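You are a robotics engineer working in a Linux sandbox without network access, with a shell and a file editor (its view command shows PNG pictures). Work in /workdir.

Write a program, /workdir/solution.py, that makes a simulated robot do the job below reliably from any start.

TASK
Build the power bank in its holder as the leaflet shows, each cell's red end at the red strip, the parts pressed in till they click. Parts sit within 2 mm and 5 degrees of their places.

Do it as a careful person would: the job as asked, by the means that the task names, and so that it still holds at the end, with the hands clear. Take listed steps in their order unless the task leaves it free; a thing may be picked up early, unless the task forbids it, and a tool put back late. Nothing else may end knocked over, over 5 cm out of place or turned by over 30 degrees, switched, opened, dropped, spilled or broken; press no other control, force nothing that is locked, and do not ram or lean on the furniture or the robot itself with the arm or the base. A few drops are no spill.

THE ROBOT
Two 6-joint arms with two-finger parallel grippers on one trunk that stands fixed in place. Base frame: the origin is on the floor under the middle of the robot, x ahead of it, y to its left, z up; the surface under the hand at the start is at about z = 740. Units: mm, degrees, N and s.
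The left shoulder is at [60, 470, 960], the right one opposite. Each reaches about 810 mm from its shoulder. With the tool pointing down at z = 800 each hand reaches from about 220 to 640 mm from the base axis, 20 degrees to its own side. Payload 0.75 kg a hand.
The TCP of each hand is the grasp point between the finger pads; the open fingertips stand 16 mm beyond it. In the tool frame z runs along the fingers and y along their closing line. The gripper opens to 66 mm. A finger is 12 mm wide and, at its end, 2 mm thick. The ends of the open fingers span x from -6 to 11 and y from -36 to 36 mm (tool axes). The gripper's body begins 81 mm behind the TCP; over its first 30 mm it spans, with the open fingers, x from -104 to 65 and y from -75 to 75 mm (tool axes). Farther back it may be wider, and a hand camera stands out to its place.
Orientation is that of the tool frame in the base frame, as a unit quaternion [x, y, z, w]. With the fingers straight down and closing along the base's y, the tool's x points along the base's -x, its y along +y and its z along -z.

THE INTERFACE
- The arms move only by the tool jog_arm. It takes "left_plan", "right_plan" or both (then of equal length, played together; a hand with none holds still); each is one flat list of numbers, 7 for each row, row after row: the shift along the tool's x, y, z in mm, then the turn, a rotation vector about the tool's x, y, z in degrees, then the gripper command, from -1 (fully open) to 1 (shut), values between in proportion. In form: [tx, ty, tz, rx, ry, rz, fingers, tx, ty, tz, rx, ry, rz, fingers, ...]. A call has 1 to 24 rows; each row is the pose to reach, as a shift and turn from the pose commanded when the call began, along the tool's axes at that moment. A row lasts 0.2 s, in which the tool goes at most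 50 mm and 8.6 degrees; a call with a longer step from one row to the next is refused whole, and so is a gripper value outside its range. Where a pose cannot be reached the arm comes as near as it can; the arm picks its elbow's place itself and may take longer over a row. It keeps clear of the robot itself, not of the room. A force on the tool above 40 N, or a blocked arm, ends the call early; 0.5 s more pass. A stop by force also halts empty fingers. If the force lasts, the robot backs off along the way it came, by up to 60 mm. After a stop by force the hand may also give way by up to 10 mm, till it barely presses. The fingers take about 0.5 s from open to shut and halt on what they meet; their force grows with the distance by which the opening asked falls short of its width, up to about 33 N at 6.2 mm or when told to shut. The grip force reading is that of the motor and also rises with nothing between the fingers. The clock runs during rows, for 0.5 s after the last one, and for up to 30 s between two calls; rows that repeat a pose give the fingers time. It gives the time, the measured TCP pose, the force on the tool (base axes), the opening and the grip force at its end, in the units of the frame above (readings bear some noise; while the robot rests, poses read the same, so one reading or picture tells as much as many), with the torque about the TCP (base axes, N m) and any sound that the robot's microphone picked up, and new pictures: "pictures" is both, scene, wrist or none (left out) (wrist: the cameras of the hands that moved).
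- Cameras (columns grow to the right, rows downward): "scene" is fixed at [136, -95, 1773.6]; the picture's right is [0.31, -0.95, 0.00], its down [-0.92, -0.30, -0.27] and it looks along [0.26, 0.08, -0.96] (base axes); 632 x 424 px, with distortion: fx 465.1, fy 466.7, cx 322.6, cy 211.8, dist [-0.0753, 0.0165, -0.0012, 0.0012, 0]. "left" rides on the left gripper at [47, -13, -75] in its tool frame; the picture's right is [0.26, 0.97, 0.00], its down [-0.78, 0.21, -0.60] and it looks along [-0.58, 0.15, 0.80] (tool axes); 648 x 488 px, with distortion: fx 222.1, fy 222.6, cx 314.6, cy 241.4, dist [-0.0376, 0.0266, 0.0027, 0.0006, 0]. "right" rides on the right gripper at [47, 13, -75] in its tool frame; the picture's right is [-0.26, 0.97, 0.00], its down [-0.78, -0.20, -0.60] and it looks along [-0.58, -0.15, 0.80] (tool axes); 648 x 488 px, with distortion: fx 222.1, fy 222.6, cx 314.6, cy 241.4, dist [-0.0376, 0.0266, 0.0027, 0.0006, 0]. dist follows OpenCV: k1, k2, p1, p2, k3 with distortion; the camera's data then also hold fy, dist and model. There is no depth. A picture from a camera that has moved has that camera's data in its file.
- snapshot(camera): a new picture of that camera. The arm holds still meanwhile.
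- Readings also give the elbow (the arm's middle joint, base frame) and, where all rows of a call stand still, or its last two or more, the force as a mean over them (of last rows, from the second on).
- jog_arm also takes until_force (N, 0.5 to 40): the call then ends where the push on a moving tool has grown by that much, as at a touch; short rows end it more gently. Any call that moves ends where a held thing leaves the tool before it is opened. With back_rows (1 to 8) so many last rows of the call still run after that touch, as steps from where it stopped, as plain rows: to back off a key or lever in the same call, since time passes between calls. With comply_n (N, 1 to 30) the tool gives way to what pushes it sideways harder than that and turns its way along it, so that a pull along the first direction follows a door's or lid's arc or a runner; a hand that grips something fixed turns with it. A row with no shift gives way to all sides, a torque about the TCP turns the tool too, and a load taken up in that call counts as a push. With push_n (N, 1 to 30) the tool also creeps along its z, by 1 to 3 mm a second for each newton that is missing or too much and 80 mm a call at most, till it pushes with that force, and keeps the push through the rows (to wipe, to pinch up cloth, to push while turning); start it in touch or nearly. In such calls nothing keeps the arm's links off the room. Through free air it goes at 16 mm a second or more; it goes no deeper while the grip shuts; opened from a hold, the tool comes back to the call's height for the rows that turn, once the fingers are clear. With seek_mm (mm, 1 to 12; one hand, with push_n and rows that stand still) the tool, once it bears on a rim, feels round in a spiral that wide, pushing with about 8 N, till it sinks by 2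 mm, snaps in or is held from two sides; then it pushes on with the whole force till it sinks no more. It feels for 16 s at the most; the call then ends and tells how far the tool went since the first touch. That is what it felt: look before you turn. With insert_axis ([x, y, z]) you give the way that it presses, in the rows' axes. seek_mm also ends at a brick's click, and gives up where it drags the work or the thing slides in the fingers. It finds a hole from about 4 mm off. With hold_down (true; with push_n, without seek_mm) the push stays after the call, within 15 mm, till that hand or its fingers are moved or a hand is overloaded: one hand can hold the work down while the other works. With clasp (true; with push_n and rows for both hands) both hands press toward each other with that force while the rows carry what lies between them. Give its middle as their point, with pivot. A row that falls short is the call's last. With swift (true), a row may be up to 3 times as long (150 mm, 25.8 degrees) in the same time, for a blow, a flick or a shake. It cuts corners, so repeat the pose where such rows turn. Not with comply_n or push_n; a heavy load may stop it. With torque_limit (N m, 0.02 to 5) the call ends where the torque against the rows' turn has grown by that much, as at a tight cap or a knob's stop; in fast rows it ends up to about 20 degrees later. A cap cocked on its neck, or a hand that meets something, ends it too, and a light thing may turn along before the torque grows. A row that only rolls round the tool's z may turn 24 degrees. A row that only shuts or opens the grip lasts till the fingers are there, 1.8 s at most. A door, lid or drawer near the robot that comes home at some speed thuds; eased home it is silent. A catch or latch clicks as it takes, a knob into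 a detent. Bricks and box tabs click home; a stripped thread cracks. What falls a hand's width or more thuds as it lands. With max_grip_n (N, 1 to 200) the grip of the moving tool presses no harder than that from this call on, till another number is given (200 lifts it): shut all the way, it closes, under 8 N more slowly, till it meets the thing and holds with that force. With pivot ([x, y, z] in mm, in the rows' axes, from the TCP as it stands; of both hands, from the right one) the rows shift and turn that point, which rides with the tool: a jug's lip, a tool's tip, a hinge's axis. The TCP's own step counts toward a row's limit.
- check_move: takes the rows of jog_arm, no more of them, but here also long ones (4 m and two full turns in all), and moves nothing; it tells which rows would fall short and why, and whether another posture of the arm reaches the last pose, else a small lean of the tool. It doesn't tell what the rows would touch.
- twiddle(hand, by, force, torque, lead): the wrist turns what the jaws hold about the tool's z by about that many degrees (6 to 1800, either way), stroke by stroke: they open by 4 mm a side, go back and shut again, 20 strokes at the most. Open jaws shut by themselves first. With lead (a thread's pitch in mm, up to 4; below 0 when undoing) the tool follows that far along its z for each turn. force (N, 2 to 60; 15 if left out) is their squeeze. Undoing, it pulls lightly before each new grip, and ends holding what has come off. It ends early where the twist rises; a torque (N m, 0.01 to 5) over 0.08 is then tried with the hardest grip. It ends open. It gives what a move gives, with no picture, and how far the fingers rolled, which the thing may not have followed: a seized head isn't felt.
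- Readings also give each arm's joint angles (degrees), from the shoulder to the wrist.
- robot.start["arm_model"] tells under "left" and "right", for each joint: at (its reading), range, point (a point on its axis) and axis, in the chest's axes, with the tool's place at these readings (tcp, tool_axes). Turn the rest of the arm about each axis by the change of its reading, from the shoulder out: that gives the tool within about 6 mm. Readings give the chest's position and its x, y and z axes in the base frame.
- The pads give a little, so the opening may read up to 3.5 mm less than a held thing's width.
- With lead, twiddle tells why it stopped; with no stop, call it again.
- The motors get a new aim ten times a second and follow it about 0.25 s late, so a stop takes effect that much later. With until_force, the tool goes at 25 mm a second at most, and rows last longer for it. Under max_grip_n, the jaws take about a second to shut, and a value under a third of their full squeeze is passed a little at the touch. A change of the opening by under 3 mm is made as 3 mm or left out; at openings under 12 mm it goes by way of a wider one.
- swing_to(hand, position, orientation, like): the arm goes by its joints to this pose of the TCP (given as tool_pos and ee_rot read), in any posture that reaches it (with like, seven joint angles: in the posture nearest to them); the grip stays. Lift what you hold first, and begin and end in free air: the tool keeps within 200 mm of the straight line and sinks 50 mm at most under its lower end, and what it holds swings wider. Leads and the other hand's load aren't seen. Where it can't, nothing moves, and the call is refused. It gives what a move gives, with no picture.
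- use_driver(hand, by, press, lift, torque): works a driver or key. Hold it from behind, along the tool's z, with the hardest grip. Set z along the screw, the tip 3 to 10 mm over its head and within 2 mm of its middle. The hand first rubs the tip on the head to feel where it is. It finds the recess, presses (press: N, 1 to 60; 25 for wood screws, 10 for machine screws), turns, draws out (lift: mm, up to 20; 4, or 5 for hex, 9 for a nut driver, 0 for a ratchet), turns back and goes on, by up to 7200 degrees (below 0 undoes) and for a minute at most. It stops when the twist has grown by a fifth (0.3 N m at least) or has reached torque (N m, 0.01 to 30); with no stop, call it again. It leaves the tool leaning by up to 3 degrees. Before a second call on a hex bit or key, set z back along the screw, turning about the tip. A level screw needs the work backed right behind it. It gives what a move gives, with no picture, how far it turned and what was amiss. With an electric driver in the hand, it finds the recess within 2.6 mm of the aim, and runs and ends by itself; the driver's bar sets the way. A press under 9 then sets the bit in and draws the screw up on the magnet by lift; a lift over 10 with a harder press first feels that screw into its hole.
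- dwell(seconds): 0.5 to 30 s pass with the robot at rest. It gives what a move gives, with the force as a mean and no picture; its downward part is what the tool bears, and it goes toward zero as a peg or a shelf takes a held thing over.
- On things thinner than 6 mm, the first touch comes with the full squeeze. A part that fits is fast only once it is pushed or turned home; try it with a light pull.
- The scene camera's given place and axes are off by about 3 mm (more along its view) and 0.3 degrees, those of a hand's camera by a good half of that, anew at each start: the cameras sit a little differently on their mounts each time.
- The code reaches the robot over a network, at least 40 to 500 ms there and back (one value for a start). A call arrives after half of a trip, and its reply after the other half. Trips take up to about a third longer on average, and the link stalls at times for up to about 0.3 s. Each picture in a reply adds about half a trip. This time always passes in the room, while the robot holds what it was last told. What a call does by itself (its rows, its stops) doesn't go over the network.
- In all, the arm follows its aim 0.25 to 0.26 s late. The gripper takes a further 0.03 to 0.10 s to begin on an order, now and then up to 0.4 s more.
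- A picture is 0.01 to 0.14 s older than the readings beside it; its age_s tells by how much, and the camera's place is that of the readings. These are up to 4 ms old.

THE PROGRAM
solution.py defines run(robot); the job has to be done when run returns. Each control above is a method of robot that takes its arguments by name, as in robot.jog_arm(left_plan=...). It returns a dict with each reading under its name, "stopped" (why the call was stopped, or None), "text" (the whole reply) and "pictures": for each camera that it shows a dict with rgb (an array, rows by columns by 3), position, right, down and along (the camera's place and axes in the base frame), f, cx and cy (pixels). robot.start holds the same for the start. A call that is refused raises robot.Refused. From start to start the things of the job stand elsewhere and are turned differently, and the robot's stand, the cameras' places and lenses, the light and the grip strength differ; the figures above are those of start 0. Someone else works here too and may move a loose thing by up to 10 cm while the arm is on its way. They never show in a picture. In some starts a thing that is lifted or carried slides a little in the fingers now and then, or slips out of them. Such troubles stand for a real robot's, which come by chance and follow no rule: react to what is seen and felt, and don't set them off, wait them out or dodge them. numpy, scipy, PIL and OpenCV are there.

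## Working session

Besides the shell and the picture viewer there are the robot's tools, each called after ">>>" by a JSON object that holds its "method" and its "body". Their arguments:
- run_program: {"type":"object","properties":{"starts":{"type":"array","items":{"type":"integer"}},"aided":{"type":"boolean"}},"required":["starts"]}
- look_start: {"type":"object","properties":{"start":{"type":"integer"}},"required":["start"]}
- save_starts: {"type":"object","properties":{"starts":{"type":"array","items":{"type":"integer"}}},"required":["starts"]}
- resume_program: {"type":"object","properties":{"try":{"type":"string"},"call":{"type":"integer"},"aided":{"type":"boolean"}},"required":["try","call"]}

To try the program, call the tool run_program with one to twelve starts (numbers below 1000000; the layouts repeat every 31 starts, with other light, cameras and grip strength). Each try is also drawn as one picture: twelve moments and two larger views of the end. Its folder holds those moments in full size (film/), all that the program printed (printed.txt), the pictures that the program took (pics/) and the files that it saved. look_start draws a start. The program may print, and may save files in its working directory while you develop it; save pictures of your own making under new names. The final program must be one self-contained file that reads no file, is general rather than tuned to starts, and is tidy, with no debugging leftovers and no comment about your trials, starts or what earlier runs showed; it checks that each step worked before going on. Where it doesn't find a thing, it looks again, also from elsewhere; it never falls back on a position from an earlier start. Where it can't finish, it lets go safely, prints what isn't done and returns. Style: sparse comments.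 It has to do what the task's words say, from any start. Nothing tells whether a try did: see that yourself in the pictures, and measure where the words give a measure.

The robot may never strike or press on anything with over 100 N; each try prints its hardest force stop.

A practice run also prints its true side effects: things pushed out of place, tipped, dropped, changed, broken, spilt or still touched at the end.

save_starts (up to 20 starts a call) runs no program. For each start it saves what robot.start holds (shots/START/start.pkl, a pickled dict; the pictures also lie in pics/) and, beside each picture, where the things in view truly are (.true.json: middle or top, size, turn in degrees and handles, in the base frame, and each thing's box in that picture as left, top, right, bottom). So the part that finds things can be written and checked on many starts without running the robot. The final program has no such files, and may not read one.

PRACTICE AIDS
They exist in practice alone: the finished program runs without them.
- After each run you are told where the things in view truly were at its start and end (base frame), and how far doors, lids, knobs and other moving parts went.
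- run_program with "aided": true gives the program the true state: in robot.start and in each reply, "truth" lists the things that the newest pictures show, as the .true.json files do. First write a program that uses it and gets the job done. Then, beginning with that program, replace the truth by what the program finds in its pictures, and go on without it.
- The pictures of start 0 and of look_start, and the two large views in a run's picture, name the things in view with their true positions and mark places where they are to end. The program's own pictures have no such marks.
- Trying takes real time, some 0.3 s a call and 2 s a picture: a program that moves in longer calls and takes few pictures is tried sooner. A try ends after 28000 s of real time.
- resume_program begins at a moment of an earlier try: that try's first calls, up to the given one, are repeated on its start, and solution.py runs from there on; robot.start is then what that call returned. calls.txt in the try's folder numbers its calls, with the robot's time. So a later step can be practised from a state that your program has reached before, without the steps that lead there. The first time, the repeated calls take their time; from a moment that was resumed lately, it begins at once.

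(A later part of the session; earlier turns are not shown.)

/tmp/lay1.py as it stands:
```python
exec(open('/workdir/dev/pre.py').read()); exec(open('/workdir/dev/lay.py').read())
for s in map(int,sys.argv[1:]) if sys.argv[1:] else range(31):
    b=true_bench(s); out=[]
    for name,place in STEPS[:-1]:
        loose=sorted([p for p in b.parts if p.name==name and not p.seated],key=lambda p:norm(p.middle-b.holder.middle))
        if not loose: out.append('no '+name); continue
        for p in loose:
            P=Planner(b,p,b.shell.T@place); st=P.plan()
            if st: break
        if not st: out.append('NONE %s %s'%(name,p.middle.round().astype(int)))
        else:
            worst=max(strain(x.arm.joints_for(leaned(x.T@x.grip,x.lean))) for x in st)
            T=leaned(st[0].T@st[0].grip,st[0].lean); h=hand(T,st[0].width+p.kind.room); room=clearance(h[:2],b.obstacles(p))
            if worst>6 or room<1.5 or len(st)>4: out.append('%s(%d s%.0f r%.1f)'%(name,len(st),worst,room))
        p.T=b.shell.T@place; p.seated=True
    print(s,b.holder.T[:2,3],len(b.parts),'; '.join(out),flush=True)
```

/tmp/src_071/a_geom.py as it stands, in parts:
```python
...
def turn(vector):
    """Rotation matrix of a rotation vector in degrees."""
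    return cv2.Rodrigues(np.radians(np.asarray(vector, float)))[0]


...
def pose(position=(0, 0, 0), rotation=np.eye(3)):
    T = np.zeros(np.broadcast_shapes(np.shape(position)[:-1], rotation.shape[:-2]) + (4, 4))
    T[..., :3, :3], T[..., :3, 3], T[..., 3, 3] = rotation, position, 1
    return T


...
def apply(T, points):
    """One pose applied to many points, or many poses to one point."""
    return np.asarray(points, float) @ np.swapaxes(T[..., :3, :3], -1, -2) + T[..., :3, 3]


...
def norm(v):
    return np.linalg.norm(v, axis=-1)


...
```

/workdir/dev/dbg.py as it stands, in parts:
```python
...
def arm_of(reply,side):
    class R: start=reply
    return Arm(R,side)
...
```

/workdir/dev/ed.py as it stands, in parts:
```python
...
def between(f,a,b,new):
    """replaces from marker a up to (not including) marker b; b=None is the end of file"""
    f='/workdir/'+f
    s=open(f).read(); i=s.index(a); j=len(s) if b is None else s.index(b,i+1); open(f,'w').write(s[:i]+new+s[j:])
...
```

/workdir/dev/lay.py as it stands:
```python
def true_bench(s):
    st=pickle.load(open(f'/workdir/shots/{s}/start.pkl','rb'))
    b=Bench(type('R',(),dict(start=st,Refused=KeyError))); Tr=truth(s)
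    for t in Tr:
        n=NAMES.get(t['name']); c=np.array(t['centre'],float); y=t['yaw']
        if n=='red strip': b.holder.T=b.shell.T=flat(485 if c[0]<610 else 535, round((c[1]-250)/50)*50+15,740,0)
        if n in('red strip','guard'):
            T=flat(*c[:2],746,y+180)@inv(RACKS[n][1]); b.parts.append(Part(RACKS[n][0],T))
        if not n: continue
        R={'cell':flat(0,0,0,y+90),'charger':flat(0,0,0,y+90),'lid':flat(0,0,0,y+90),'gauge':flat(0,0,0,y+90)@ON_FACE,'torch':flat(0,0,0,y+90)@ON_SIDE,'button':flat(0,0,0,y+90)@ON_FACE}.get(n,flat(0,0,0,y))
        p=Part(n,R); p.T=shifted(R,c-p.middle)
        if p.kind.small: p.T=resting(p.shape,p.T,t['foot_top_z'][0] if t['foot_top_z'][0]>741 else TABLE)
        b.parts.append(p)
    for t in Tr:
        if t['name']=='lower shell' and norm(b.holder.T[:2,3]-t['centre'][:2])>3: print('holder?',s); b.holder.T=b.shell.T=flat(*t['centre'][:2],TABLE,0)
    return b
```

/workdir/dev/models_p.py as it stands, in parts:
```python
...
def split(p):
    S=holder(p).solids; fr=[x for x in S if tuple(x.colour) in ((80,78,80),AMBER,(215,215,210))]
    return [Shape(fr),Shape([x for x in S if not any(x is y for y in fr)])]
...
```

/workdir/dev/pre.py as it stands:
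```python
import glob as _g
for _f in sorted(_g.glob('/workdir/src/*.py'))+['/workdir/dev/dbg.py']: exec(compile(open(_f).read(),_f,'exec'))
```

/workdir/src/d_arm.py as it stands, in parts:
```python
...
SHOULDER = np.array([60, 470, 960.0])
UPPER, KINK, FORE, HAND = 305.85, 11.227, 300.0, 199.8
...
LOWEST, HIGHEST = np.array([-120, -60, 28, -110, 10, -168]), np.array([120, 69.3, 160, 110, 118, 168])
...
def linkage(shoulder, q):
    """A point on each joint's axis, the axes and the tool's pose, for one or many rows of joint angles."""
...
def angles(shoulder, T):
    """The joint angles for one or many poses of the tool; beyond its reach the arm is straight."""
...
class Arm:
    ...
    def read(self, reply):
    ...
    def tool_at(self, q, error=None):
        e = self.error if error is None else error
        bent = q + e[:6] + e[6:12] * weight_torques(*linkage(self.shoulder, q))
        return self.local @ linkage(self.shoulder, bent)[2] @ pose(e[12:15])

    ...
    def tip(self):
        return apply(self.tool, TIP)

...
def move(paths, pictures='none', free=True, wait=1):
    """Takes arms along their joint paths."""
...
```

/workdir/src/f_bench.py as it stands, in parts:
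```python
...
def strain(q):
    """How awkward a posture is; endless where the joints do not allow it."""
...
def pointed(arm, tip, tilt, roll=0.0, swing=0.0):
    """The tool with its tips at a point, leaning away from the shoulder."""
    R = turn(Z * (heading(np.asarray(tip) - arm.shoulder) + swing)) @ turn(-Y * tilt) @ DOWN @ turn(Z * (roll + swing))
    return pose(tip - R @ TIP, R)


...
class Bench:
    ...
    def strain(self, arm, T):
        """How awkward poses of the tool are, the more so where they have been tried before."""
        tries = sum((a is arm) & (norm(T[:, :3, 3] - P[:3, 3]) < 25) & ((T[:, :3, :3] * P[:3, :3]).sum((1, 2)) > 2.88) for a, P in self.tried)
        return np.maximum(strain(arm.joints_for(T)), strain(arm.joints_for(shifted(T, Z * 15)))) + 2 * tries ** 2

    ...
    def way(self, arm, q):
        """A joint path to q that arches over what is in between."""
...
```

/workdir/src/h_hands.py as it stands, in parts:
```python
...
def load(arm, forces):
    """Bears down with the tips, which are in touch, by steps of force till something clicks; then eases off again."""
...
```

>>> {"method": "run_program", "body": {"starts": [26,27,28,29,30,7], "aided": true}}

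```text
start 26: the program ran to its end; ended at 592 s after 194 calls; force stops 0; side effects: none; picture: runs/075_start26/film.png
truly, at the start (base frame, mm): red contact strip middle [597.0, 251.0, 754.0], turned -90.0 degrees; white contact strip middle [551.0, 251.0, 754.0], turned -90.0 degrees; protection board middle [556.0, -163.0, 754.0], turned -86.0 degrees; round cell middle [313.0, 306.0, 753.0], turned 88.0 degrees; round cell middle [316.0, 247.0, 753.0], turned 81.0 degrees; round cell middle [433.0, 136.0, 749.0], turned 142.0 degrees; round cell middle [472.0, 306.0, 755.0], turned -90.0 degrees; round cell middle [472.0, 252.0, 755.0], turned -90.0 degrees; round cell middle [482.0, 196.0, 757.0], turned 106.0 degrees; charger board middle [534.0, -248.0, 759.0], turned -90.0 degrees; charge gauge middle [347.0, -217.0, 745.0], turned -97.0 degrees; power button middle [584.0, 100.0, 744.0], turned -166.0 degrees; torch module middle [297.0, -301.0, 745.0], turned 131.0 degrees; upper shell middle [351.0, 6.0, 767.0], turned -75.0 degrees; lower shell middle [485.0, 15.0, 762.0], turned -90.0 degrees; parts board middle [486.0, -203.0, 747.0], turned -86.0 degrees
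truly, at the end (base frame, mm): red contact strip middle [597.0, 251.0, 754.0], turned -90.0 degrees; white contact strip middle [551.0, 251.0, 754.0], turned -90.0 degrees; protection board middle [555.0, -164.0, 754.0], turned -86.0 degrees; round cell middle [313.0, 306.0, 753.0], turned 88.0 degrees; round cell middle [316.0, 247.0, 753.0], turned 81.0 degrees; round cell middle [433.0, 136.0, 749.0], turned 142.0 degrees; round cell middle [472.0, 306.0, 755.0], turned -90.0 degrees; round cell middle [472.0, 252.0, 755.0], turned -90.0 degrees; round cell middle [482.0, 196.0, 757.0], turned 106.0 degrees; charger board middle [485.0, -56.0, 762.0], turned -90.0 degrees; charge gauge middle [347.0, -217.0, 745.0], turned -97.0 degrees; power button middle [584.0, 100.0, 744.0], turned -166.0 degrees; upper shell middle [351.0, 6.0, 767.0], turned -75.0 degrees; thumb nut middle [400.0, 495.0, 758.0], turned -90.0 degrees; thumb nut middle [400.0, 445.0, 758.0], turned -90.0 degrees; thumb nut middle [400.0, 545.0, 758.0], turned -90.0 degrees
80 SETBACK in Bench.look right hand out of reach, approached as far as the arm can
89 SETBACK in Bench.look right hand out of reach, approached as far as the arm can
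99 SETBACK in Bench.look right hand out of reach, approached as far as the arm can
106 SETBACK in Bench.look right hand out of reach, approached as far as the arm can
112 SETBACK in Bench.look right hand out of reach, approached as far as the arm can
119 SETBACK in Bench.look right hand out of reach, approached as far as the arm can
125 SETBACK in Bench.look right hand out of reach, approached as far as the arm can
132 SETBACK in Bench.look right hand out of reach, approached as far as the arm can
142 SETBACK in Bench.look right hand out of reach, approached as far as the arm can
149 SETBACK in Bench.look right hand out of reach, approached as far as the arm can
156 SETBACK in Bench.look right hand out of reach, approached as far as the arm can
166 SETBACK in Bench.look right hand out of reach, approached as far as the arm can
173 SETBACK in Bench.look right hand out of reach, approached as far as the arm can
180 SETBACK in Bench.look right hand out of reach, approached as far as the arm can
190 SETBACK in Bench.look right hand out of reach, approached as far as the arm can
Stopped, since too many setbacks.
Not put in: torch, gauge, button, guard, red strip, white strip, cell, cell, cell, cell, cell, cell, lid.
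steps ch75 | clicks 1 calls 194 cpu 57

start 27: the program ran to its end; ended at 1760 s after 790 calls; force stops 4, the hardest at 47 N; side effects: none; picture: runs/075_start27/film.png
truly, at the start (base frame, mm): red contact strip middle [614.0, 206.0, 754.0], turned -91.0 degrees; white contact strip middle [568.0, 207.0, 754.0], turned -91.0 degrees; protection board middle [568.0, -249.0, 754.0], turned -103.0 degrees; round cell middle [308.0, 230.0, 749.0], turned -11.0 degrees; round cell middle [444.0, 206.0, 755.0], turned 18.0 degrees; round cell middle [284.0, 96.0, 749.0], turned 40.0 degrees; round cell middle [460.0, 271.0, 755.0], turned 152.0 degrees; round cell middle [489.0, 209.0, 755.0], turned -91.0 degrees; round cell middle [468.0, 98.0, 749.0], turned 62.0 degrees; charger board middle [523.0, -324.0, 759.0], turned -107.0 degrees; charge gauge middle [389.0, -278.0, 751.0], turned -168.0 degrees; power button middle [652.0, -74.0, 744.0], turned -40.0 degrees; torch module middle [635.0, -200.0, 745.0], turned -176.0 degrees; upper shell middle [342.0, 8.0, 767.0], turned -94.0 degrees; parts board middle [496.0, 209.0, 746.0], turned -91.0 degrees; thumb nut middle [450.0, 345.0, 758.0], turned -90.0 degrees
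truly, at the end (base frame, mm): upper shell middle [535.0, -35.0, 773.0], turned -90.0 degrees; thumb nut middle [450.0, 395.0, 758.0], turned -90.0 degrees; thumb nut middle [450.0, 345.0, 758.0], turned -90.0 degrees; rubber cushion middle [498.0, 395.0, 755.0], turned -90.0 degrees; stop peg middle [542.0, 445.0, 760.0], turned -90.0 degrees; stop peg middle [542.0, 495.0, 760.0], turned -90.0 degrees; stop peg middle [542.0, 395.0, 760.0], turned -90.0 degrees; rubber cushion middle [498.0, 345.0, 755.0], turned -90.0 degrees; parts board middle [540.0, 420.0, 748.0], turned -90.0 degrees; cross bar middle [585.0, 420.0, 759.0], turned 0.0 degrees; clamp base middle [525.0, 645.0, 770.0], turned -90.0 degrees; parts board middle [488.0, -267.0, 747.0], turned -102.0 degrees; cross bar middle [629.0, 420.0, 759.0], turned 0.0 degrees; parts board middle [496.0, 209.0, 746.0], turned -91.0 degrees; gold phone middle [415.0, 822.0, 758.0], turned 2.0 degrees
162 SETBACK in seat the torch does not go in
169 SET DOWN
263 SET DOWN
263 FETCH True
354 SETBACK in seat the button does not go in
The power bank is built.
steps ch71 to197 ga243 bu389 gu420 re462 wh502 ce555 ce605 ce634 ce681 ce716 ce747 li786 | clicks 11 calls 790 cpu 116

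start 28: the program ran to its end; ended at 1455 s after 656 calls; force stops 0; side effects: none; picture: runs/075_start28/film.png
truly, at the start (base frame, mm): red contact strip middle [602.0, 194.0, 754.0], turned -86.0 degrees; white contact strip middle [556.0, 191.0, 754.0], turned -86.0 degrees; protection board middle [521.0, -251.0, 754.0], turned -90.0 degrees; round cell middle [280.0, 271.0, 749.0], turned -177.0 degrees; round cell middle [363.0, 177.0, 755.0], turned 94.0 degrees; round cell middle [281.0, 162.0, 749.0], turned 163.0 degrees; round cell middle [431.0, 245.0, 755.0], turned -168.0 degrees; round cell middle [545.0, 158.0, 755.0], turned 2.0 degrees; round cell middle [374.0, 9.0, 749.0], turned 176.0 degrees; charger board middle [494.0, -334.0, 759.0], turned -94.0 degrees; charge gauge middle [408.0, -103.0, 745.0], turned 54.0 degrees; power button middle [326.0, -177.0, 744.0], turned -148.0 degrees; torch module middle [582.0, -160.0, 745.0], turned -75.0 degrees; upper shell middle [300.0, -46.0, 767.0], turned -86.0 degrees; parts board middle [485.0, 186.0, 746.0], turned -86.0 degrees; thumb nut middle [400.0, 345.0, 758.0], turned -90.0 degrees
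truly, at the end (base frame, mm): upper shell middle [485.0, -35.0, 773.0], turned -90.0 degrees; thumb nut middle [400.0, 445.0, 758.0], turned -90.0 degrees; thumb nut middle [400.0, 495.0, 758.0], turned -90.0 degrees; thumb nut middle [400.0, 395.0, 758.0], turned -90.0 degrees; rubber cushion middle [448.0, 445.0, 755.0], turned -90.0 degrees; rubber cushion middle [448.0, 495.0, 755.0], turned -90.0 degrees; stop peg middle [492.0, 445.0, 760.0], turned -90.0 degrees; stop peg middle [492.0, 495.0, 760.0], turned -90.0 degrees; rubber cushion middle [448.0, 395.0, 755.0], turned -90.0 degrees; stop peg middle [492.0, 395.0, 760.0], turned -90.0 degrees; thumb nut middle [400.0, 345.0, 758.0], turned -90.0 degrees; parts board middle [490.0, 420.0, 748.0], turned -90.0 degrees; rubber cushion middle [448.0, 345.0, 755.0], turned -90.0 degrees; cross bar middle [535.0, 420.0, 759.0], turned 0.0 degrees; stop peg middle [492.0, 345.0, 760.0], turned -90.0 degrees; cross bar middle [579.0, 420.0, 759.0], turned 0.0 degrees
241 SETBACK in seat the button does not go in
The power bank is built.
steps ch73 to121 ga164 bu279 gu313 re355 wh394 ce431 ce477 ce511 ce542 ce578 ce613 li652 | clicks 11 calls 656 cpu 109

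start 29: the program ran to its end; ended at 1735 s after 628 calls; force stops 0; side effects: none; picture: runs/075_start29/film.png
truly, at the start (base frame, mm): red contact strip middle [640.0, 187.0, 754.0], turned -92.0 degrees; white contact strip middle [595.0, 189.0, 754.0], turned -92.0 degrees; protection board middle [524.0, -250.0, 754.0], turned -95.0 degrees; round cell middle [420.0, 250.0, 755.0], turned -92.0 degrees; round cell middle [326.0, 236.0, 749.0], turned -76.0 degrees; round cell middle [325.0, 169.0, 749.0], turned -162.0 degrees; round cell middle [574.0, 279.0, 754.0], turned -168.0 degrees; round cell middle [515.0, 192.0, 755.0], turned -92.0 degrees; round cell middle [510.0, 92.0, 752.0], turned 122.0 degrees; charger board middle [490.0, -330.0, 759.0], turned -99.0 degrees; charge gauge middle [696.0, -348.0, 745.0], turned -139.0 degrees; power button middle [410.0, -250.0, 750.0], turned -35.0 degrees; torch module middle [319.0, 55.0, 745.0], turned -165.0 degrees; upper shell middle [395.0, -49.0, 767.0], turned -98.0 degrees; parts board middle [395.0, -49.0, 756.0], turned -96.0 degrees; lower shell middle [535.0, -35.0, 762.0], turned -90.0 degrees
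truly, at the end (base frame, mm): upper shell middle [535.0, -35.0, 773.0], turned -90.0 degrees; parts board middle [540.0, 420.0, 748.0], turned -90.0 degrees; stop peg middle [542.0, 345.0, 760.0], turned -90.0 degrees; cross bar middle [585.0, 420.0, 759.0], turned 0.0 degrees; parts board middle [449.0, -279.0, 747.0], turned -95.0 degrees; clamp base middle [525.0, 645.0, 770.0], turned -90.0 degrees; cross bar middle [629.0, 420.0, 759.0], turned 0.0 degrees; parts board middle [524.0, 191.0, 746.0], turned -92.0 degrees; gold phone middle [415.0, 822.0, 758.0], turned 2.0 degrees
The power bank is built.
steps ch74 to122 ga168 bu201 gu236 re277 wh319 ce368 ce418 ce469 ce496 ce533 ce581 li624 | clicks 11 calls 628 cpu 129

start 30: the program ran to its end; ended at 2079 s after 831 calls; force stops 3, the hardest at 47 N; side effects: none; picture: runs/075_start30/film.png
truly, at the start (base frame, mm): red contact strip middle [630.0, 251.0, 754.0], turned -90.0 degrees; white contact strip middle [584.0, 251.0, 754.0], turned -90.0 degrees; protection board middle [587.0, -197.0, 754.0], turned -91.0 degrees; round cell middle [390.0, 446.0, 749.0], turned 76.0 degrees; round cell middle [349.0, 236.0, 753.0], turned 139.0 degrees; round cell middle [366.0, 136.0, 749.0], turned -88.0 degrees; round cell middle [461.0, 312.0, 755.0], turned 3.0 degrees; round cell middle [544.0, 264.0, 755.0], turned 169.0 degrees; round cell middle [463.0, 203.0, 756.0], turned -104.0 degrees; charger board middle [558.0, -280.0, 759.0], turned -95.0 degrees; charge gauge middle [642.0, 64.0, 745.0], turned -98.0 degrees; torch module middle [611.0, -97.0, 745.0], turned -49.0 degrees; upper shell middle [375.0, 5.0, 767.0], turned -125.0 degrees; thumb nut middle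 [450.0, 395.0, 758.0], turned -90.0 degrees; rubber cushion middle [498.0, 395.0, 755.0], turned -90.0 degrees; thumb nut middle [450.0, 445.0, 758.0], turned -90.0 degrees
truly, at the end (base frame, mm): upper shell middle [535.0, 15.0, 773.0], turned -90.0 degrees; thumb nut middle [450.0, 495.0, 758.0], turned -90.0 degrees; thumb nut middle [450.0, 445.0, 758.0], turned -90.0 degrees; thumb nut middle [450.0, 545.0, 758.0], turned -90.0 degrees; thumb nut middle [450.0, 395.0, 758.0], turned -90.0 degrees; rubber cushion middle [498.0, 495.0, 755.0], turned -90.0 degrees; rubber cushion middle [498.0, 445.0, 755.0], turned -90.0 degrees; rubber cushion middle [498.0, 545.0, 755.0], turned -90.0 degrees; rubber cushion middle [498.0, 395.0, 755.0], turned -90.0 degrees; stop peg middle [542.0, 395.0, 760.0], turned -90.0 degrees; parts board middle [540.0, 470.0, 748.0], turned -90.0 degrees; cross bar middle [585.0, 470.0, 759.0], turned 0.0 degrees; cross bar middle [629.0, 470.0, 759.0], turned 0.0 degrees; parts board middle [512.0, 251.0, 746.0], turned -90.0 degrees; clamp base middle [525.0, 695.0, 770.0], turned -90.0 degrees; parts board middle [513.0, -231.0, 747.0], turned -91.0 degrees
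138 SET DOWN
138 FETCH True
164 SETBACK in pick the gauge is not where it was
315 SETBACK in seat the button does not go in
322 SET DOWN
389 SETBACK in seat the button does not go in
706 SETBACK in check_grip the cell is not in the fingers as it should be
The power bank is built.
steps ch73 to116 ga230 bu447 gu480 re519 wh554 ce603 ce641 ce671 ce699 ce746 ce788 li827 | clicks 11 calls 831 cpu 137

start 7: the program ran to its end; ended at 1617 s after 716 calls; force stops 2, the hardest at 44 N; side effects: none; picture: runs/075_start7/film.png
truly, at the start (base frame, mm): red contact strip middle [639.0, 203.0, 754.0], turned -91.0 degrees; white contact strip middle [593.0, 204.0, 754.0], turned -91.0 degrees; protection board middle [524.0, -246.0, 754.0], turned -108.0 degrees; round cell middle [322.0, 182.0, 749.0], turned -146.0 degrees; round cell middle [416.0, 207.0, 755.0], turned 89.0 degrees; round cell middle [416.0, 124.0, 755.0], turned 104.0 degrees; round cell middle [515.0, 259.0, 755.0], turned -91.0 degrees; round cell middle [514.0, 205.0, 755.0], turned -91.0 degrees; round cell middle [530.0, 100.0, 752.0], turned 130.0 degrees; charger board middle [473.0, -317.0, 759.0], turned -111.0 degrees; charge gauge middle [505.0, -202.0, 751.0], turned 168.0 degrees; power button middle [387.0, -320.0, 750.0], turned -144.0 degrees; torch module middle [332.0, 20.0, 745.0], turned -50.0 degrees; upper shell middle [420.0, -23.0, 767.0], turned -81.0 degrees; parts board middle [445.0, -258.0, 747.0], turned -108.0 degrees; lower shell middle [535.0, -35.0, 762.0], turned -90.0 degrees
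truly, at the end (base frame, mm): upper shell middle [535.0, -35.0, 773.0], turned -90.0 degrees; thumb nut middle [450.0, 495.0, 758.0], turned -90.0 degrees; thumb nut middle [450.0, 445.0, 758.0], turned -90.0 degrees; thumb nut middle [450.0, 395.0, 758.0], turned -90.0 degrees; rubber cushion middle [498.0, 495.0, 755.0], turned -90.0 degrees; rubber cushion middle [498.0, 445.0, 755.0], turned -90.0 degrees; thumb nut middle [450.0, 345.0, 758.0], turned -90.0 degrees; rubber cushion middle [498.0, 395.0, 755.0], turned -90.0 degrees; stop peg middle [542.0, 495.0, 760.0], turned -90.0 degrees; stop peg middle [542.0, 445.0, 760.0], turned -90.0 degrees; stop peg middle [542.0, 395.0, 760.0], turned -90.0 degrees; rubber cushion middle [498.0, 345.0, 755.0], turned -90.0 degrees; parts board middle [540.0, 420.0, 748.0], turned -90.0 degrees; stop peg middle [542.0, 345.0, 760.0], turned -90.0 degrees; cross bar middle [585.0, 420.0, 759.0], turned 0.0 degrees; clamp base middle [525.0, 645.0, 770.0], turned -90.0 degrees
237 SETBACK in seat the button does not go in
The power bank is built.
steps ch64 to113 ga160 bu287 gu321 re387 wh426 ce478 ce530 ce578 ce614 ce645 ce681 li712 | clicks 11 calls 716 cpu 113
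```

```bash
cd /workdir; cat > /tmp/oor.py <<'EOF'
exec(open('/workdir/dev/pre.py').read())
for d in sorted(sum([_g.glob('/workdir/runs/'+a+'*') for a in sys.argv[1:]],[])):
    try: D=pickle.load(open(d+'/log.pkl','rb')); S=pickle.load(open(d+'/states.pkl','rb'))
    except Exception: continue
    seen=[]
    P=[(int(l.split()[0]),l.split()[2]) for l in open(d+'/trace.txt') if ' PLAN' in l or ' EXAMINE' in l]
    for i,(n,k,r) in enumerate(D['log']):
        c=i+D['base']
        if r.get('stopped'): print(d[-11:],c,([p for x,p in P if x<=c] or ['-'])[-1],r['stopped'][:70],[r[s+'_wrist_force'] for s in ('left','right') if s+'_plan' in k])
        for key in r:
            if 'out of reach' in key:
                s=key.split()[0]; A=arm_of(r,s); st=S[c-1]['arms'][s=='right']
                if any(np.abs(A.q-q).max()<5 for q in seen): continue
                seen.append(A.q)
                rows=np.reshape(k[s+'_plan'],(-1,7)); T=linkage(A.shoulder,st['aim'])[2]@pose(rows[-1,:3],turn(rows[-1,3:6]))
                print(d[-11:],c,s[0],'from',st['aim'].round(),'q',A.q.round(),'goal',angles(A.shoulder,T).round(),'w',linkage(A.shoulder,A.q)[0][3].round(),'back',apply(A.tool,(-104,0,-96)).round(),A.tip.round(),'%.1f'%strain(angles(A.shoulder,T)),r[key][:110])
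EOF
python /tmp/oor.py 075; sed -n '/^75 /,/^100 /p' runs/075_start26/trace.txt | cut -c1-160
```

```text
075_start26 80 r from [ 49.   9. 147. -55.  30. 108.] q [ 55.  11. 151. -85.  30.  87.] goal [  61.   13.  154. -104.   30.   73.] w [ 178. -298.  958.] back [ 295. -229.  902.] [ 293. -321.  777.] 2.2 row 14 (row 14: the arm would meet the robot's body; short by 2.0 mm and 3.0 degrees)
075_start26 99 r from [ 57.   5. 146. -41.  36. -64.] q [ 65.  11. 146. -55.  42. -92.] goal [  72.   23.  144.  -68.   47. -119.] w [ 160. -259.  966.] back [ 122. -336.  847.] [ 263. -320.  786.] 0.9 row 12 (row 12: the arm would meet the robot's body; short by 1.0 mm and 4.0 degrees)
075_start26 106 r from [  36.   10.  137.    4.   31. -161.] q [  52.   10.  142.  -34.   35. -152.] goal [  64.   16.  146.  -65.   39. -146.] w [ 216. -273.  978.] back [ 178. -381.  886.] [ 267. -321.  774.] 0.9 row 11 (row 11: the arm would meet the robot's body; short by 1.0 mm and 8.0 degrees)
075_start26 112 r from [  45.    9.  139.  -14.   28. -107.] q [  56.   10.  143.  -44.   34. -131.] goal [  64.   16.  145.  -65.   39. -146.] w [ 199. -264.  976.] back [ 161. -361.  872.] [ 272. -309.  778.] 0.9 row 13 (row 13: the arm would meet the robot's body; short by 1.0 mm and 3.0 degrees)
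075_start26 166 r from [  41.    3.  147.  -10.   36. -111.] q [  53.    7.  147.  -39.   37. -129.] goal [  65.   16.  145.  -65.   39. -146.] w [ 195. -288.  980.] back [ 138. -380.  880.] [ 253. -349.  781.] 0.9 row 10 (row 10: the arm would meet the robot's body; short by 2.0 mm and 4.0 degrees)
075_start27 101 torch stopped in row 2 (right hand): the force on the tool passed its limit  [[-3.3, -0.9, 1.4]]
075_start27 290 button stopped in row 3 (right hand): the force on the tool passed its limit  [[-4.4, -4.7, 1.4]]
075_start27 327 button stopped in row 3 (right hand): the force on the tool passed its limit  [[-2.3, -4.4, 1.3]]
075_start27 353 button stopped in row 3 (right hand): the force on the tool passed its limit  [[-3.3, -5.4, 2.6]]
075_start30 102 torch stopped in row 3 (right hand): the force on the tool passed its limit  [[-1.8, -1.7, 0.5]]
075_start30 274 button stopped in row 3 (right hand): the force on the tool passed its limit  [[-1.6, -1.3, 0.4]]
075_start30 314 button stopped in row 3 (right hand): the force on the tool passed its limit  [[-0.8, -0.9, 1.5]]
/075_start7 197 button stopped in row 3 (right hand): the force on the tool passed its limit  [[-0.1, -0.3, 0.5]]
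/075_start7 236 button stopped in row 3 (right hand): the force on the tool passed its limit  [[-1.5, -0.8, 0.5]]
75  pressed home charger True
75 DONE charger
76  look [-0.   -0.1  -0.99] 132
77  look [-0.3   0.61 -0.73] 122
78  look [-0.16 -0.19 -0.97] 125
80 SETBACK in Bench.look right hand out of reach, approached as far as the arm can
86  look [ 0.01 -0.1  -0.99] 128
87  look [-0.18 -0.21 -0.96] 126
89 SETBACK in Bench.look right hand out of reach, approached as far as the arm can
95  look [ 0.01 -0.1  -1.  ] 129
97  look [ 0.35  0.16 -0.92] 124
99 SETBACK in Bench.look right hand out of reach, approached as far as the arm can
104  look [-0.1   0.05 -0.99] 130
105  look [-0.27 -0.02 -0.96] 125
106 SETBACK in Bench.look right hand out of reach, approached as far as the arm can
111  look [-0.1   0.04 -0.99] 130
112 SETBACK in Bench.look right hand out of reach, approached as far as the arm can
117  look [-0.09  0.04 -0.99] 131
118  look [-0.27 -0.03 -0.96] 126
119 SETBACK in Bench.look right hand out of reach, approached as far as the arm can
124  look [-0.1   0.03 -0.99] 130
125 SETBACK in Bench.look right hand out of reach, approached as far as the arm can
130  look [-0.1   0.04 -0.99] 129
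131  look [-0.27 -0.03 -0.96] 126
132 SETBACK in Bench.look right hand out of reach, approached as far as the arm can
137  look [-0.1   0.04 -0.99] 130
138  look [-0.26 -0.04 -0.96] 127
140  look [ 0.21  0.53 -0.82] 125
142 SETBACK in Bench.look right hand out of reach, approached as far as the arm can
147  look [-0.1   0.03 -0.99] 130
148  look [-0.27 -0.03 -0.96] 126
149 SETBACK in Bench.look right hand out of reach, approached as far as the arm can
154  look [-0.09  0.05 -0.99] 131
155  look [-0.27 -0.04 -0.96] 126
156 SETBACK in Bench.look right hand out of reach, approached as far as the arm can
161  look [-0.09  0.04 -0.99] 130
162  look [-0.27 -0.04 -0.96] 126
164  look [ 0.21  0.52 -0.83] 126
166 SETBACK in Bench.look right hand out of reach, approached as far as the arm can
171  look [-0.1   0.04 -0.99] 130
172  look [-0.27 -0.04 -0.96] 126
173 SETBACK in Bench.look right hand out of reach, approached as far as the arm can
178  look [-0.11  0.04 -0.99] 132
179  look [-0.26 -0.04 -0.97] 125
180 SETBACK in Bench.look right hand out of reach, approached as far as the arm can
185  look [-0.1   0.04 -0.99] 131
186  look [-0.27 -0.03 -0.96] 126
188  look [ 0.21  0.52 -0.82] 125
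190 SETBACK in Bench.look right hand out of reach, approached as far as the arm can
```

```bash
cd /workdir; ./e <<'EOF'
between(F,"    reach = UPPER * np.sin","def pointed(",'''    points, _, T = linkage(np.zeros(3), q)
    (x, y, _), (back_x, back_y, back_z) = np.moveaxis(points[..., 3, :], -1, 0), np.moveaxis(T[..., :3, :] @ (-104, 0, -96, 1), -1, 0)
    from_body = np.min([(np.hypot(x + SHOULDER[0], SHOULDER[1] - abs(y)) - 200) / 2.5, (x - 115) / 2,
                        np.maximum(back_x - 135, back_z + 130), np.hypot(back_x, back_y) - 150], 0)
    excesses = ((58 - elbow) / 12, (42 - elbow) / 3, (28 - wrist) / 8, (shoulder - 62) / 4, (abs(roll) - 158) / 8, abs(forearm) / 70,
                (22 - from_body) / 4)
    return np.where(((q > LOWEST) & (q < HIGHEST)).all(-1) & (from_body > 0), (np.maximum(excesses, 0) ** 2).sum(0), np.inf)


''')
sub(F,"waist, shoulder, elbow, forearm, wrist, roll = np.moveaxis(q, -1, 0)","_, shoulder, elbow, forearm, wrist, roll = np.moveaxis(q, -1, 0)")
sub(F,'''        return move({arm: self.way(arm, q)}, pictures, wait=2)
''','''        try:
            move({arm: self.way(arm, q)}, pictures, wait=2)
        except Setback:
            self.tried += [(arm, arm.tool_at(q))] * 2
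            raise
''')
sub(F,"cost = strain(q) + (norm(rays","cost = self.strain(arm, T) + (norm(rays")
EOF
grep -n "= bench.travel\|= self.travel\|return .*travel" src/*.py; python - <<'EOF'
exec(open('/workdir/dev/pre.py').read())
ok,bad=pickle.load(open('/tmp/body.pkl','rb'))
print(strain(bad[:,1:]).round(1)); s=strain(ok[:,1:]); print(len(s),np.isinf(s).sum(),(s>10).sum(),(s>5).sum())
print(strain(np.array([[55,11,151,-85,30,87],[65,11,146,-55,42,-92],[52,10,142,-34,35,-152],[56,10,143,-44,34,-131],[53,7,147,-39,37,-129.]])))
EOF
timeout 570 python /tmp/lay1.py
```

```text
[18.3 18.3 19.  18.  18.4 18.9 18.4 19.  19.9 18.9 18.7 19.1 18.4 18.9 18.7  6.5 18.2 27.   6.5]
13550 8 58 103
[25.81   inf   inf   inf   inf]
0 [485. -85.] 16 
1 [535. -35.] 16 
2 [535.  15.] 16 
3 [535. -35.] 16 NONE gauge [644 -74 745]; button(4 s1 r1.1)
4 [485.  65.] 16 
5 [485.  65.] 16 
6 [535. -35.] 16 button(2 s1 r0.6)
7 [535. -35.] 16 
8 [535. -35.] 16 
9 [485. -35.] 16 NONE cell [322  35 749]
10 [485.  15.] 16 
11 [485.  15.] 16 torch(4 s1 r1.3)
12 [485.  65.] 16 
13 [535. -35.] 16 
14 [485.  15.] 16 NONE gauge [614 -45 745]; button(4 s0 r1.1)
15 [535. -35.] 16 
16 [535. -35.] 16 
17 [485.  15.] 16 
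18 [ 535. -135.] 16 
19 [535. -35.] 16 NONE gauge [624 -18 745]; button(4 s1 r1.1)
20 [485.  15.] 16 
21 [535. -35.] 16 NONE button [625  34 744]
22 [535.  15.] 16 
23 [485. -35.] 16 
24 [535.  65.] 16 gauge(4 s1 r1.1); NONE cell [417 156 749]
25 [535. 115.] 16 
26 [485.  15.] 16 
27 [535. -35.] 16 NONE button [652 -74 744]
28 [485. -35.] 16 
29 [535. -35.] 16 
30 [535.  15.] 15 no button
```

```bash
cd /workdir; ./mk r1 "loud=0,fails=14"
```

```text
(no output)
```

>>> {"method": "run_program", "body": {"starts": [57,62,64,65,68,81], "aided": true}}

```text
start 57: the program ran to its end; ended at 1322 s after 541 calls; force stops 0; side effects: none; picture: runs/076_start57/film.png
truly, at the start (base frame, mm): red contact strip middle [597.0, 251.0, 754.0], turned -90.0 degrees; white contact strip middle [551.0, 251.0, 754.0], turned -90.0 degrees; protection board middle [556.0, -163.0, 754.0], turned -86.0 degrees; round cell middle [313.0, 306.0, 753.0], turned 88.0 degrees; round cell middle [316.0, 247.0, 753.0], turned 81.0 degrees; round cell middle [433.0, 136.0, 749.0], turned 142.0 degrees; round cell middle [472.0, 306.0, 755.0], turned -90.0 degrees; round cell middle [472.0, 252.0, 755.0], turned -90.0 degrees; round cell middle [482.0, 196.0, 757.0], turned 106.0 degrees; charger board middle [534.0, -248.0, 759.0], turned -90.0 degrees; charge gauge middle [347.0, -217.0, 745.0], turned -97.0 degrees; power button middle [584.0, 100.0, 744.0], turned -166.0 degrees; torch module middle [297.0, -301.0, 745.0], turned 131.0 degrees; upper shell middle [351.0, 6.0, 767.0], turned -75.0 degrees; lower shell middle [485.0, 15.0, 762.0], turned -90.0 degrees; parts board middle [486.0, -203.0, 747.0], turned -86.0 degrees
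truly, at the end (base frame, mm): upper shell middle [485.0, 15.0, 773.0], turned -90.0 degrees; thumb nut middle [400.0, 495.0, 758.0], turned -90.0 degrees; thumb nut middle [400.0, 445.0, 758.0], turned -90.0 degrees; thumb nut middle [400.0, 545.0, 758.0], turned -90.0 degrees; thumb nut middle [400.0, 395.0, 758.0], turned -90.0 degrees; rubber cushion middle [448.0, 495.0, 755.0], turned -90.0 degrees; rubber cushion middle [448.0, 445.0, 755.0], turned -90.0 degrees; stop peg middle [492.0, 495.0, 760.0], turned -90.0 degrees; stop peg middle [492.0, 445.0, 760.0], turned -90.0 degrees; rubber cushion middle [448.0, 545.0, 755.0], turned -90.0 degrees; rubber cushion middle [448.0, 395.0, 755.0], turned -90.0 degrees; stop peg middle [492.0, 545.0, 760.0], turned -90.0 degrees; stop peg middle [492.0, 395.0, 760.0], turned -90.0 degrees; parts board middle [490.0, 470.0, 748.0], turned -90.0 degrees; cross bar middle [535.0, 470.0, 759.0], turned 0.0 degrees; cross bar middle [579.0, 470.0, 759.0], turned 0.0 degrees
The power bank is built.
steps ch71 to120 ga171 bu214 gu251 re292 wh321 ce353 ce384 ce415 ce447 ce478 ce508 li537 | clicks 11 calls 541 cpu 103

start 62: the program ran to its end; ended at 1198 s after 587 calls; force stops 15, the hardest at 62 N; side effects: pb minus is still touched; picture: runs/076_start62/film.png
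truly, at the start (base frame, mm): red contact strip middle [578.0, 150.0, 754.0], turned -90.0 degrees; white contact strip middle [532.0, 150.0, 754.0], turned -90.0 degrees; protection board middle [436.0, -268.0, 754.0], turned -80.0 degrees; round cell middle [286.0, 220.0, 753.0], turned 79.0 degrees; round cell middle [376.0, 128.0, 757.0], turned 56.0 degrees; round cell middle [281.0, 99.0, 749.0], turned -178.0 degrees; round cell middle [433.0, 259.0, 749.0], turned -89.0 degrees; round cell middle [453.0, 150.0, 755.0], turned -90.0 degrees; round cell middle [398.0, 47.0, 749.0], turned -78.0 degrees; charger board middle [424.0, -354.0, 759.0], turned -84.0 degrees; charge gauge middle [594.0, -186.0, 745.0], turned 37.0 degrees; power button middle [577.0, -67.0, 744.0], turned 90.0 degrees; torch module middle [627.0, -104.0, 745.0], turned 94.0 degrees; upper shell middle [321.0, -87.0, 767.0], turned -102.0 degrees; lower shell middle [485.0, -85.0, 762.0], turned -90.0 degrees; parts board middle [371.0, -315.0, 747.0], turned -80.0 degrees
truly, at the end (base frame, mm): red contact strip middle [541.0, -94.0, 772.0], turned -110.0 degrees; white contact strip middle [415.0, -33.0, 769.0], turned -30.0 degrees; protection board middle [483.0, -147.0, 772.0], turned -20.0 degrees; round cell middle [285.0, 220.0, 753.0], turned 79.0 degrees; round cell middle [376.0, 128.0, 757.0], turned 56.0 degrees; round cell middle [281.0, 99.0, 749.0], turned -178.0 degrees; round cell middle [433.0, 259.0, 749.0], turned -89.0 degrees; round cell middle [452.0, 151.0, 755.0], turned -90.0 degrees; round cell middle [398.0, 47.0, 749.0], turned -78.0 degrees; charger board middle [476.0, -168.0, 767.0], turned -110.0 degrees; charge gauge middle [479.0, -160.0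, 773.0], turned 70.0 degrees; power button middle [455.0, -152.0, 773.0], turned -110.0 degrees; torch module middle [499.0, -180.0, 772.0], turned 69.0 degrees; upper shell middle [383.0, -119.0, 765.0], turned -74.0 degrees; lower shell middle [501.0, -101.0, 767.0], turned -110.0 degrees; parts board middle [320.0, -99.0, 756.0], turned -100.0 degrees
232 SETBACK in seat the button does not go in
243 SETBACK in pick the button is not where it was
486 SETBACK in seat the white strip does not go in
552 SETBACK in seat stopped in row 5 (left hand): the force on the tool passed its limit at 47 N (the readings are from after the 
556 SETBACK in recover stopped in row 5 (left hand): the force on the tool passed its limit at 46 N (the readings are from after the 
558 SETBACK in recover stopped in row 6 (left hand): the force on the tool passed its limit at 46 N (the readings are from after the 
576 SETBACK in pick stopped in row 4 (left hand): the force on the tool passed its limit at 44 N (the readings are from after the 
577 SETBACK in recover stopped in row 4 (left hand): the force on the tool passed its limit at 40 N (the readings are from after the 
578 SETBACK in recover stopped in row 4 (left hand): the force on the tool passed its limit at 40 N (the readings are from after the 
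579 SETBACK in recover stopped in row 5 (left hand): the force on the tool passed its limit at 47 N (the readings are from after the 
580 SETBACK in recover stopped in row 4 (left hand): the force on the tool passed its limit at 62 N (the readings are from after the 
581 SETBACK in recover stopped in row 4 (left hand): the force on the tool passed its limit at 45 N (the readings are from after the 
582 SETBACK in recover stopped in row 4 (left hand): the force on the tool passed its limit at 48 N (the readings are from after the 
583 SETBACK in recover stopped in row 4 (left hand): the force on the tool passed its limit at 45 N (the readings are from after the 
584 SETBACK in recover stopped in row 4 (left hand): the force on the tool passed its limit at 46 N (the readings are from after the 
Stopped, since too many setbacks.
585 SETBACK in recover stopped in row 4 (left hand): the force on the tool passed its limit at 45 N (the readings are from after the 
586 SETBACK in recover stopped in row 4 (left hand): the force on the tool passed its limit at 45 N (the readings are from after the 
587 SETBACK in recover stopped in row 4 (left hand): the force on the tool passed its limit at 50 N (the readings are from after the 
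Not put in: white strip, cell, cell, cell, cell, cell, cell, lid.
steps ch62 to108 ga153 bu279 gu312 re367 | clicks 4 calls 587 cpu 90

start 64: the program ran to its end; ended at 820 s after 272 calls; force stops 0; side effects: none; picture: runs/076_start64/film.png
truly, at the start (base frame, mm): red contact strip middle [659.0, 247.0, 754.0], turned -90.0 degrees; white contact strip middle [613.0, 247.0, 754.0], turned -90.0 degrees; protection board middle [656.0, -185.0, 754.0], turned -93.0 degrees; round cell middle [400.0, 313.0, 755.0], turned 149.0 degrees; round cell middle [467.0, 223.0, 757.0], turned 153.0 degrees; round cell middle [331.0, 217.0, 749.0], turned -171.0 degrees; round cell middle [535.0, 302.0, 755.0], turned -90.0 degrees; round cell middle [534.0, 248.0, 755.0], turned -90.0 degrees; round cell middle [547.0, 165.0, 755.0], turned 79.0 degrees; charger board middle [625.0, -267.0, 759.0], turned -96.0 degrees; charge gauge middle [409.0, -277.0, 745.0], turned -107.0 degrees; power button middle [553.0, -198.0, 750.0], turned 138.0 degrees; torch module middle [544.0, -158.0, 751.0], turned -173.0 degrees; upper shell middle [359.0, 29.0, 767.0], turned -95.0 degrees; lower shell middle [535.0, 15.0, 762.0], turned -90.0 degrees; parts board middle [582.0, -217.0, 747.0], turned -93.0 degrees
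truly, at the end (base frame, mm): red contact strip middle [659.0, 247.0, 754.0], turned -90.0 degrees; white contact strip middle [613.0, 247.0, 754.0], turned -90.0 degrees; protection board middle [655.0, -186.0, 754.0], turned -92.0 degrees; round cell middle [400.0, 313.0, 755.0], turned 149.0 degrees; round cell middle [467.0, 223.0, 757.0], turned 153.0 degrees; round cell middle [331.0, 217.0, 749.0], turned -171.0 degrees; round cell middle [535.0, 302.0, 755.0], turned -90.0 degrees; round cell middle [534.0, 248.0, 755.0], turned -90.0 degrees; round cell middle [547.0, 165.0, 755.0], turned 79.0 degrees; charger board middle [696.0, -293.0, 748.0], turned -84.0 degrees; charge gauge middle [409.0, -277.0, 745.0], turned -107.0 degrees; power button middle [553.0, -200.0, 751.0], turned -92.0 degrees; torch module middle [544.0, -158.0, 751.0], turned -173.0 degrees; upper shell middle [359.0, 29.0, 767.0], turned -95.0 degrees; thumb nut middle [450.0, 495.0, 758.0], turned -90.0 degrees; thumb nut middle [450.0, 445.0, 758.0], turned -90.0 degrees
47 SETBACK in check_grip the charger is not in the fingers as it should be
65 SETBACK in check_grip the charger is not in the fingers as it should be
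86 SHOVE True [ 29. -51.   0.]
102 SHOVE True [ 30. -51.   0.]
115 SHOVE True [ 30. -52.   1.]
124 SHOVE True [ 30. -50.   0.]
143 SHOVE True [ 22. -38.  -0.]
153 SHOVE True [ 14. -25.  -0.]
164 SHOVE True [ 15. -26.  -0.]
167 SETBACK in shove the charger is not where it was
179 SHOVE True [ 15. -27.   0.]
189 SHOVE True [ 14. -26.  -1.]
199 SHOVE True [ 15. -26.  -1.]
213 SHOVE True [ 16. -26.  -1.]
223 SHOVE True [ 15. -25.   0.]
235 SHOVE True [ 15. -25.   1.]
246 SHOVE True [ 15. -26.   0.]
257 SETBACK in check_grip the charger is not in the fingers as it should be
266 SHOVE False [0. 0. 0.]
267 SHOVE False [0. 0. 0.]
268 SHOVE False [0. 0. 0.]
Stopped, since there is no way to take the charger to its place.
Not put in: charger, torch, gauge, button, guard, red strip, white strip, cell, cell, cell, cell, cell, cell, lid.
steps  | clicks 0 calls 272 cpu 111

start 65: the program ran to its end; ended at 1807 s after 680 calls; force stops 0; side effects: none; picture: runs/076_start65/film.png
truly, at the start (base frame, mm): red contact strip middle [628.0, 200.0, 754.0], turned -90.0 degrees; white contact strip middle [582.0, 200.0, 754.0], turned -90.0 degrees; protection board middle [628.0, -230.0, 754.0], turned -85.0 degrees; round cell middle [408.0, 280.0, 755.0], turned 79.0 degrees; round cell middle [321.0, 249.0, 749.0], turned 86.0 degrees; round cell middle [320.0, 136.0, 749.0], turned 176.0 degrees; round cell middle [503.0, 254.0, 755.0], turned -90.0 degrees; round cell middle [444.0, 185.0, 755.0], turned -65.0 degrees; round cell middle [502.0, 89.0, 749.0], turned -67.0 degrees; charger board middle [609.0, -315.0, 759.0], turned -88.0 degrees; charge gauge middle [644.0, -74.0, 745.0], turned -68.0 degrees; power button middle [645.0, -171.0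, 744.0], turned 98.0 degrees; torch module middle [421.0, -223.0, 745.0], turned -37.0 degrees; upper shell middle [375.0, -78.0, 767.0], turned -98.0 degrees; parts board middle [510.0, 200.0, 746.0], turned -90.0 degrees; lower shell middle [535.0, -35.0, 762.0], turned -90.0 degrees
truly, at the end (base frame, mm): upper shell middle [535.0, -35.0, 773.0], turned -90.0 degrees; rubber cushion middle [498.0, 445.0, 755.0], turned -90.0 degrees; thumb nut middle [450.0, 345.0, 758.0], turned -90.0 degrees; rubber cushion middle [498.0, 395.0, 755.0], turned -90.0 degrees; stop peg middle [542.0, 495.0, 760.0], turned -90.0 degrees; stop peg middle [542.0, 445.0, 760.0], turned -90.0 degrees; stop peg middle [542.0, 395.0, 760.0], turned -90.0 degrees; rubber cushion middle [498.0, 345.0, 755.0], turned -90.0 degrees; parts board middle [540.0, 420.0, 748.0], turned -90.0 degrees; stop peg middle [542.0, 345.0, 760.0], turned -90.0 degrees; cross bar middle [585.0, 420.0, 759.0], turned 0.0 degrees; clamp base middle [525.0, 645.0, 770.0], turned -90.0 degrees; cross bar middle [629.0, 420.0, 759.0], turned 0.0 degrees; parts board middle [563.0, -273.0, 747.0], turned -85.0 degrees; parts board middle [508.0, 201.0, 746.0], turned -90.0 degrees
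138 SET DOWN
202 SET DOWN
202 FETCH True
The power bank is built.
steps ch72 to115 ga186 bu229 gu266 re324 wh359 ce407 ce457 ce510 ce558 ce598 ce631 li676 | clicks 11 calls 680 cpu 110

start 68: the program ran to its end; ended at 1727 s after 756 calls; force stops 3, the hardest at 47 N; side effects: none; picture: runs/076_start68/film.png
truly, at the start (base frame, mm): red contact strip middle [648.0, 206.0, 754.0], turned -86.0 degrees; white contact strip middle [602.0, 203.0, 754.0], turned -86.0 degrees; protection board middle [611.0, -220.0, 754.0], turned -84.0 degrees; round cell middle [414.0, 305.0, 749.0], turned 101.0 degrees; round cell middle [335.0, 213.0, 749.0], turned 5.0 degrees; round cell middle [413.0, 151.0, 757.0], turned -136.0 degrees; round cell middle [520.0, 253.0, 755.0], turned -86.0 degrees; round cell middle [523.0, 199.0, 755.0], turned -86.0 degrees; round cell middle [559.0, 113.0, 755.0], turned -176.0 degrees; charger board middle [592.0, -306.0, 759.0], turned -88.0 degrees; charge gauge middle [458.0, 20.0, 745.0], turned 123.0 degrees; power button middle [599.0, -340.0, 750.0], turned 76.0 degrees; torch module middle [457.0, -202.0, 751.0], turned 28.0 degrees; upper shell middle [353.0, -16.0, 767.0], turned -87.0 degrees; thumb nut middle [450.0, 345.0, 758.0], turned -90.0 degrees; lower shell middle [535.0, -35.0, 762.0], turned -90.0 degrees
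truly, at the end (base frame, mm): upper shell middle [535.0, -35.0, 773.0], turned -90.0 degrees; thumb nut middle [450.0, 445.0, 758.0], turned -90.0 degrees; thumb nut middle [450.0, 495.0, 758.0], turned -90.0 degrees; thumb nut middle [450.0, 395.0, 758.0], turned -90.0 degrees; rubber cushion middle [498.0, 445.0, 755.0], turned -90.0 degrees; rubber cushion middle [498.0, 495.0, 755.0], turned -90.0 degrees; thumb nut middle [450.0, 345.0, 758.0], turned -90.0 degrees; rubber cushion middle [498.0, 395.0, 755.0], turned -90.0 degrees; stop peg middle [542.0, 445.0, 760.0], turned -90.0 degrees; stop peg middle [542.0, 495.0, 760.0], turned -90.0 degrees; stop peg middle [542.0, 395.0, 760.0], turned -90.0 degrees; rubber cushion middle [498.0, 345.0, 755.0], turned -90.0 degrees; parts board middle [540.0, 420.0, 748.0], turned -90.0 degrees; cross bar middle [585.0, 420.0, 759.0], turned 0.0 degrees; clamp base middle [525.0, 645.0, 770.0], turned -90.0 degrees; cross bar middle [629.0, 420.0, 759.0], turned 0.0 degrees
232 SETBACK in seat the button does not go in
The power bank is built.
steps ch81 to109 ga157 bu296 gu334 re394 wh450 ce503 ce563 ce613 ce645 ce682 ce715 li752 | clicks 11 calls 756 cpu 102

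start 81: the program ran to its end; ended at 1101 s after 297 calls; force stops 0; side effects: none; picture: runs/076_start81/film.png
truly, at the start (base frame, mm): red contact strip middle [628.0, 200.0, 754.0], turned -90.0 degrees; white contact strip middle [582.0, 200.0, 754.0], turned -90.0 degrees; protection board middle [574.0, -238.0, 754.0], turned -101.0 degrees; round cell middle [319.0, 236.0, 749.0], turned 88.0 degrees; round cell middle [290.0, 102.0, 749.0], turned 46.0 degrees; round cell middle [478.0, 79.0, 749.0], turned 108.0 degrees; round cell middle [510.0, 305.0, 749.0], turned 102.0 degrees; round cell middle [503.0, 200.0, 755.0], turned -90.0 degrees; round cell middle [503.0, 146.0, 755.0], turned 90.0 degrees; charger board middle [532.0, -314.0, 759.0], turned -105.0 degrees; charge gauge middle [624.0, -18.0, 745.0], turned 68.0 degrees; power button middle [603.0, -180.0, 744.0], turned 73.0 degrees; torch module middle [474.0, -81.0, 745.0], turned -107.0 degrees; upper shell middle [370.0, -13.0, 767.0], turned -82.0 degrees; parts board middle [510.0, 200.0, 746.0], turned -90.0 degrees; thumb nut middle [450.0, 345.0, 758.0], turned -90.0 degrees
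truly, at the end (base frame, mm): red contact strip middle [628.0, 200.0, 754.0], turned -90.0 degrees; white contact strip middle [582.0, 200.0, 754.0], turned -90.0 degrees; protection board middle [574.0, -238.0, 754.0], turned -101.0 degrees; round cell middle [319.0, 236.0, 749.0], turned 88.0 degrees; round cell middle [290.0, 102.0, 749.0], turned 46.0 degrees; round cell middle [478.0, 79.0, 749.0], turned 108.0 degrees; round cell middle [510.0, 305.0, 749.0], turned 102.0 degrees; round cell middle [503.0, 200.0, 755.0], turned -90.0 degrees; round cell middle [503.0, 146.0, 755.0], turned 90.0 degrees; charger board middle [535.0, -107.0, 762.0], turned -90.0 degrees; charge gauge middle [642.0, -20.0, 748.0], turned -94.0 degrees; power button middle [603.0, -180.0, 744.0], turned 73.0 degrees; torch module middle [561.0, -111.0, 767.0], turned 90.0 degrees; upper shell middle [370.0, -13.0, 767.0], turned -82.0 degrees; thumb nut middle [450.0, 445.0, 758.0], turned -90.0 degrees; thumb nut middle [450.0, 495.0, 758.0], turned -90.0 degrees
120 FETCH False
132 SHOVE True [  2. -89.  -2.]
140 FETCH False
154 SHOVE True [  2. -89.  -2.]
173 SETBACK in check_grip the gauge is not in the fingers as it should be
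198 FETCH False
200 SETBACK in shove the gauge is not where it was
212 FETCH False
214 SETBACK in shove the gauge is not where it was
225 FETCH False
227 SETBACK in shove the gauge is not where it was
239 FETCH False
241 SETBACK in shove the gauge is not where it was
252 FETCH False
254 SETBACK in shove the gauge is not where it was
266 FETCH False
268 SETBACK in shove the gauge is not where it was
279 FETCH False
279 SHOVE False [0. 0. 0.]
286 FETCH False
286 SHOVE False [0. 0. 0.]
293 FETCH False
293 SHOVE False [0. 0. 0.]
Stopped, since there is no way to take the gauge to its place.
Not put in: gauge, button, guard, red strip, white strip, cell, cell, cell, cell, cell, cell, lid.
steps ch71 to116 | clicks 2 calls 297 cpu 101
```

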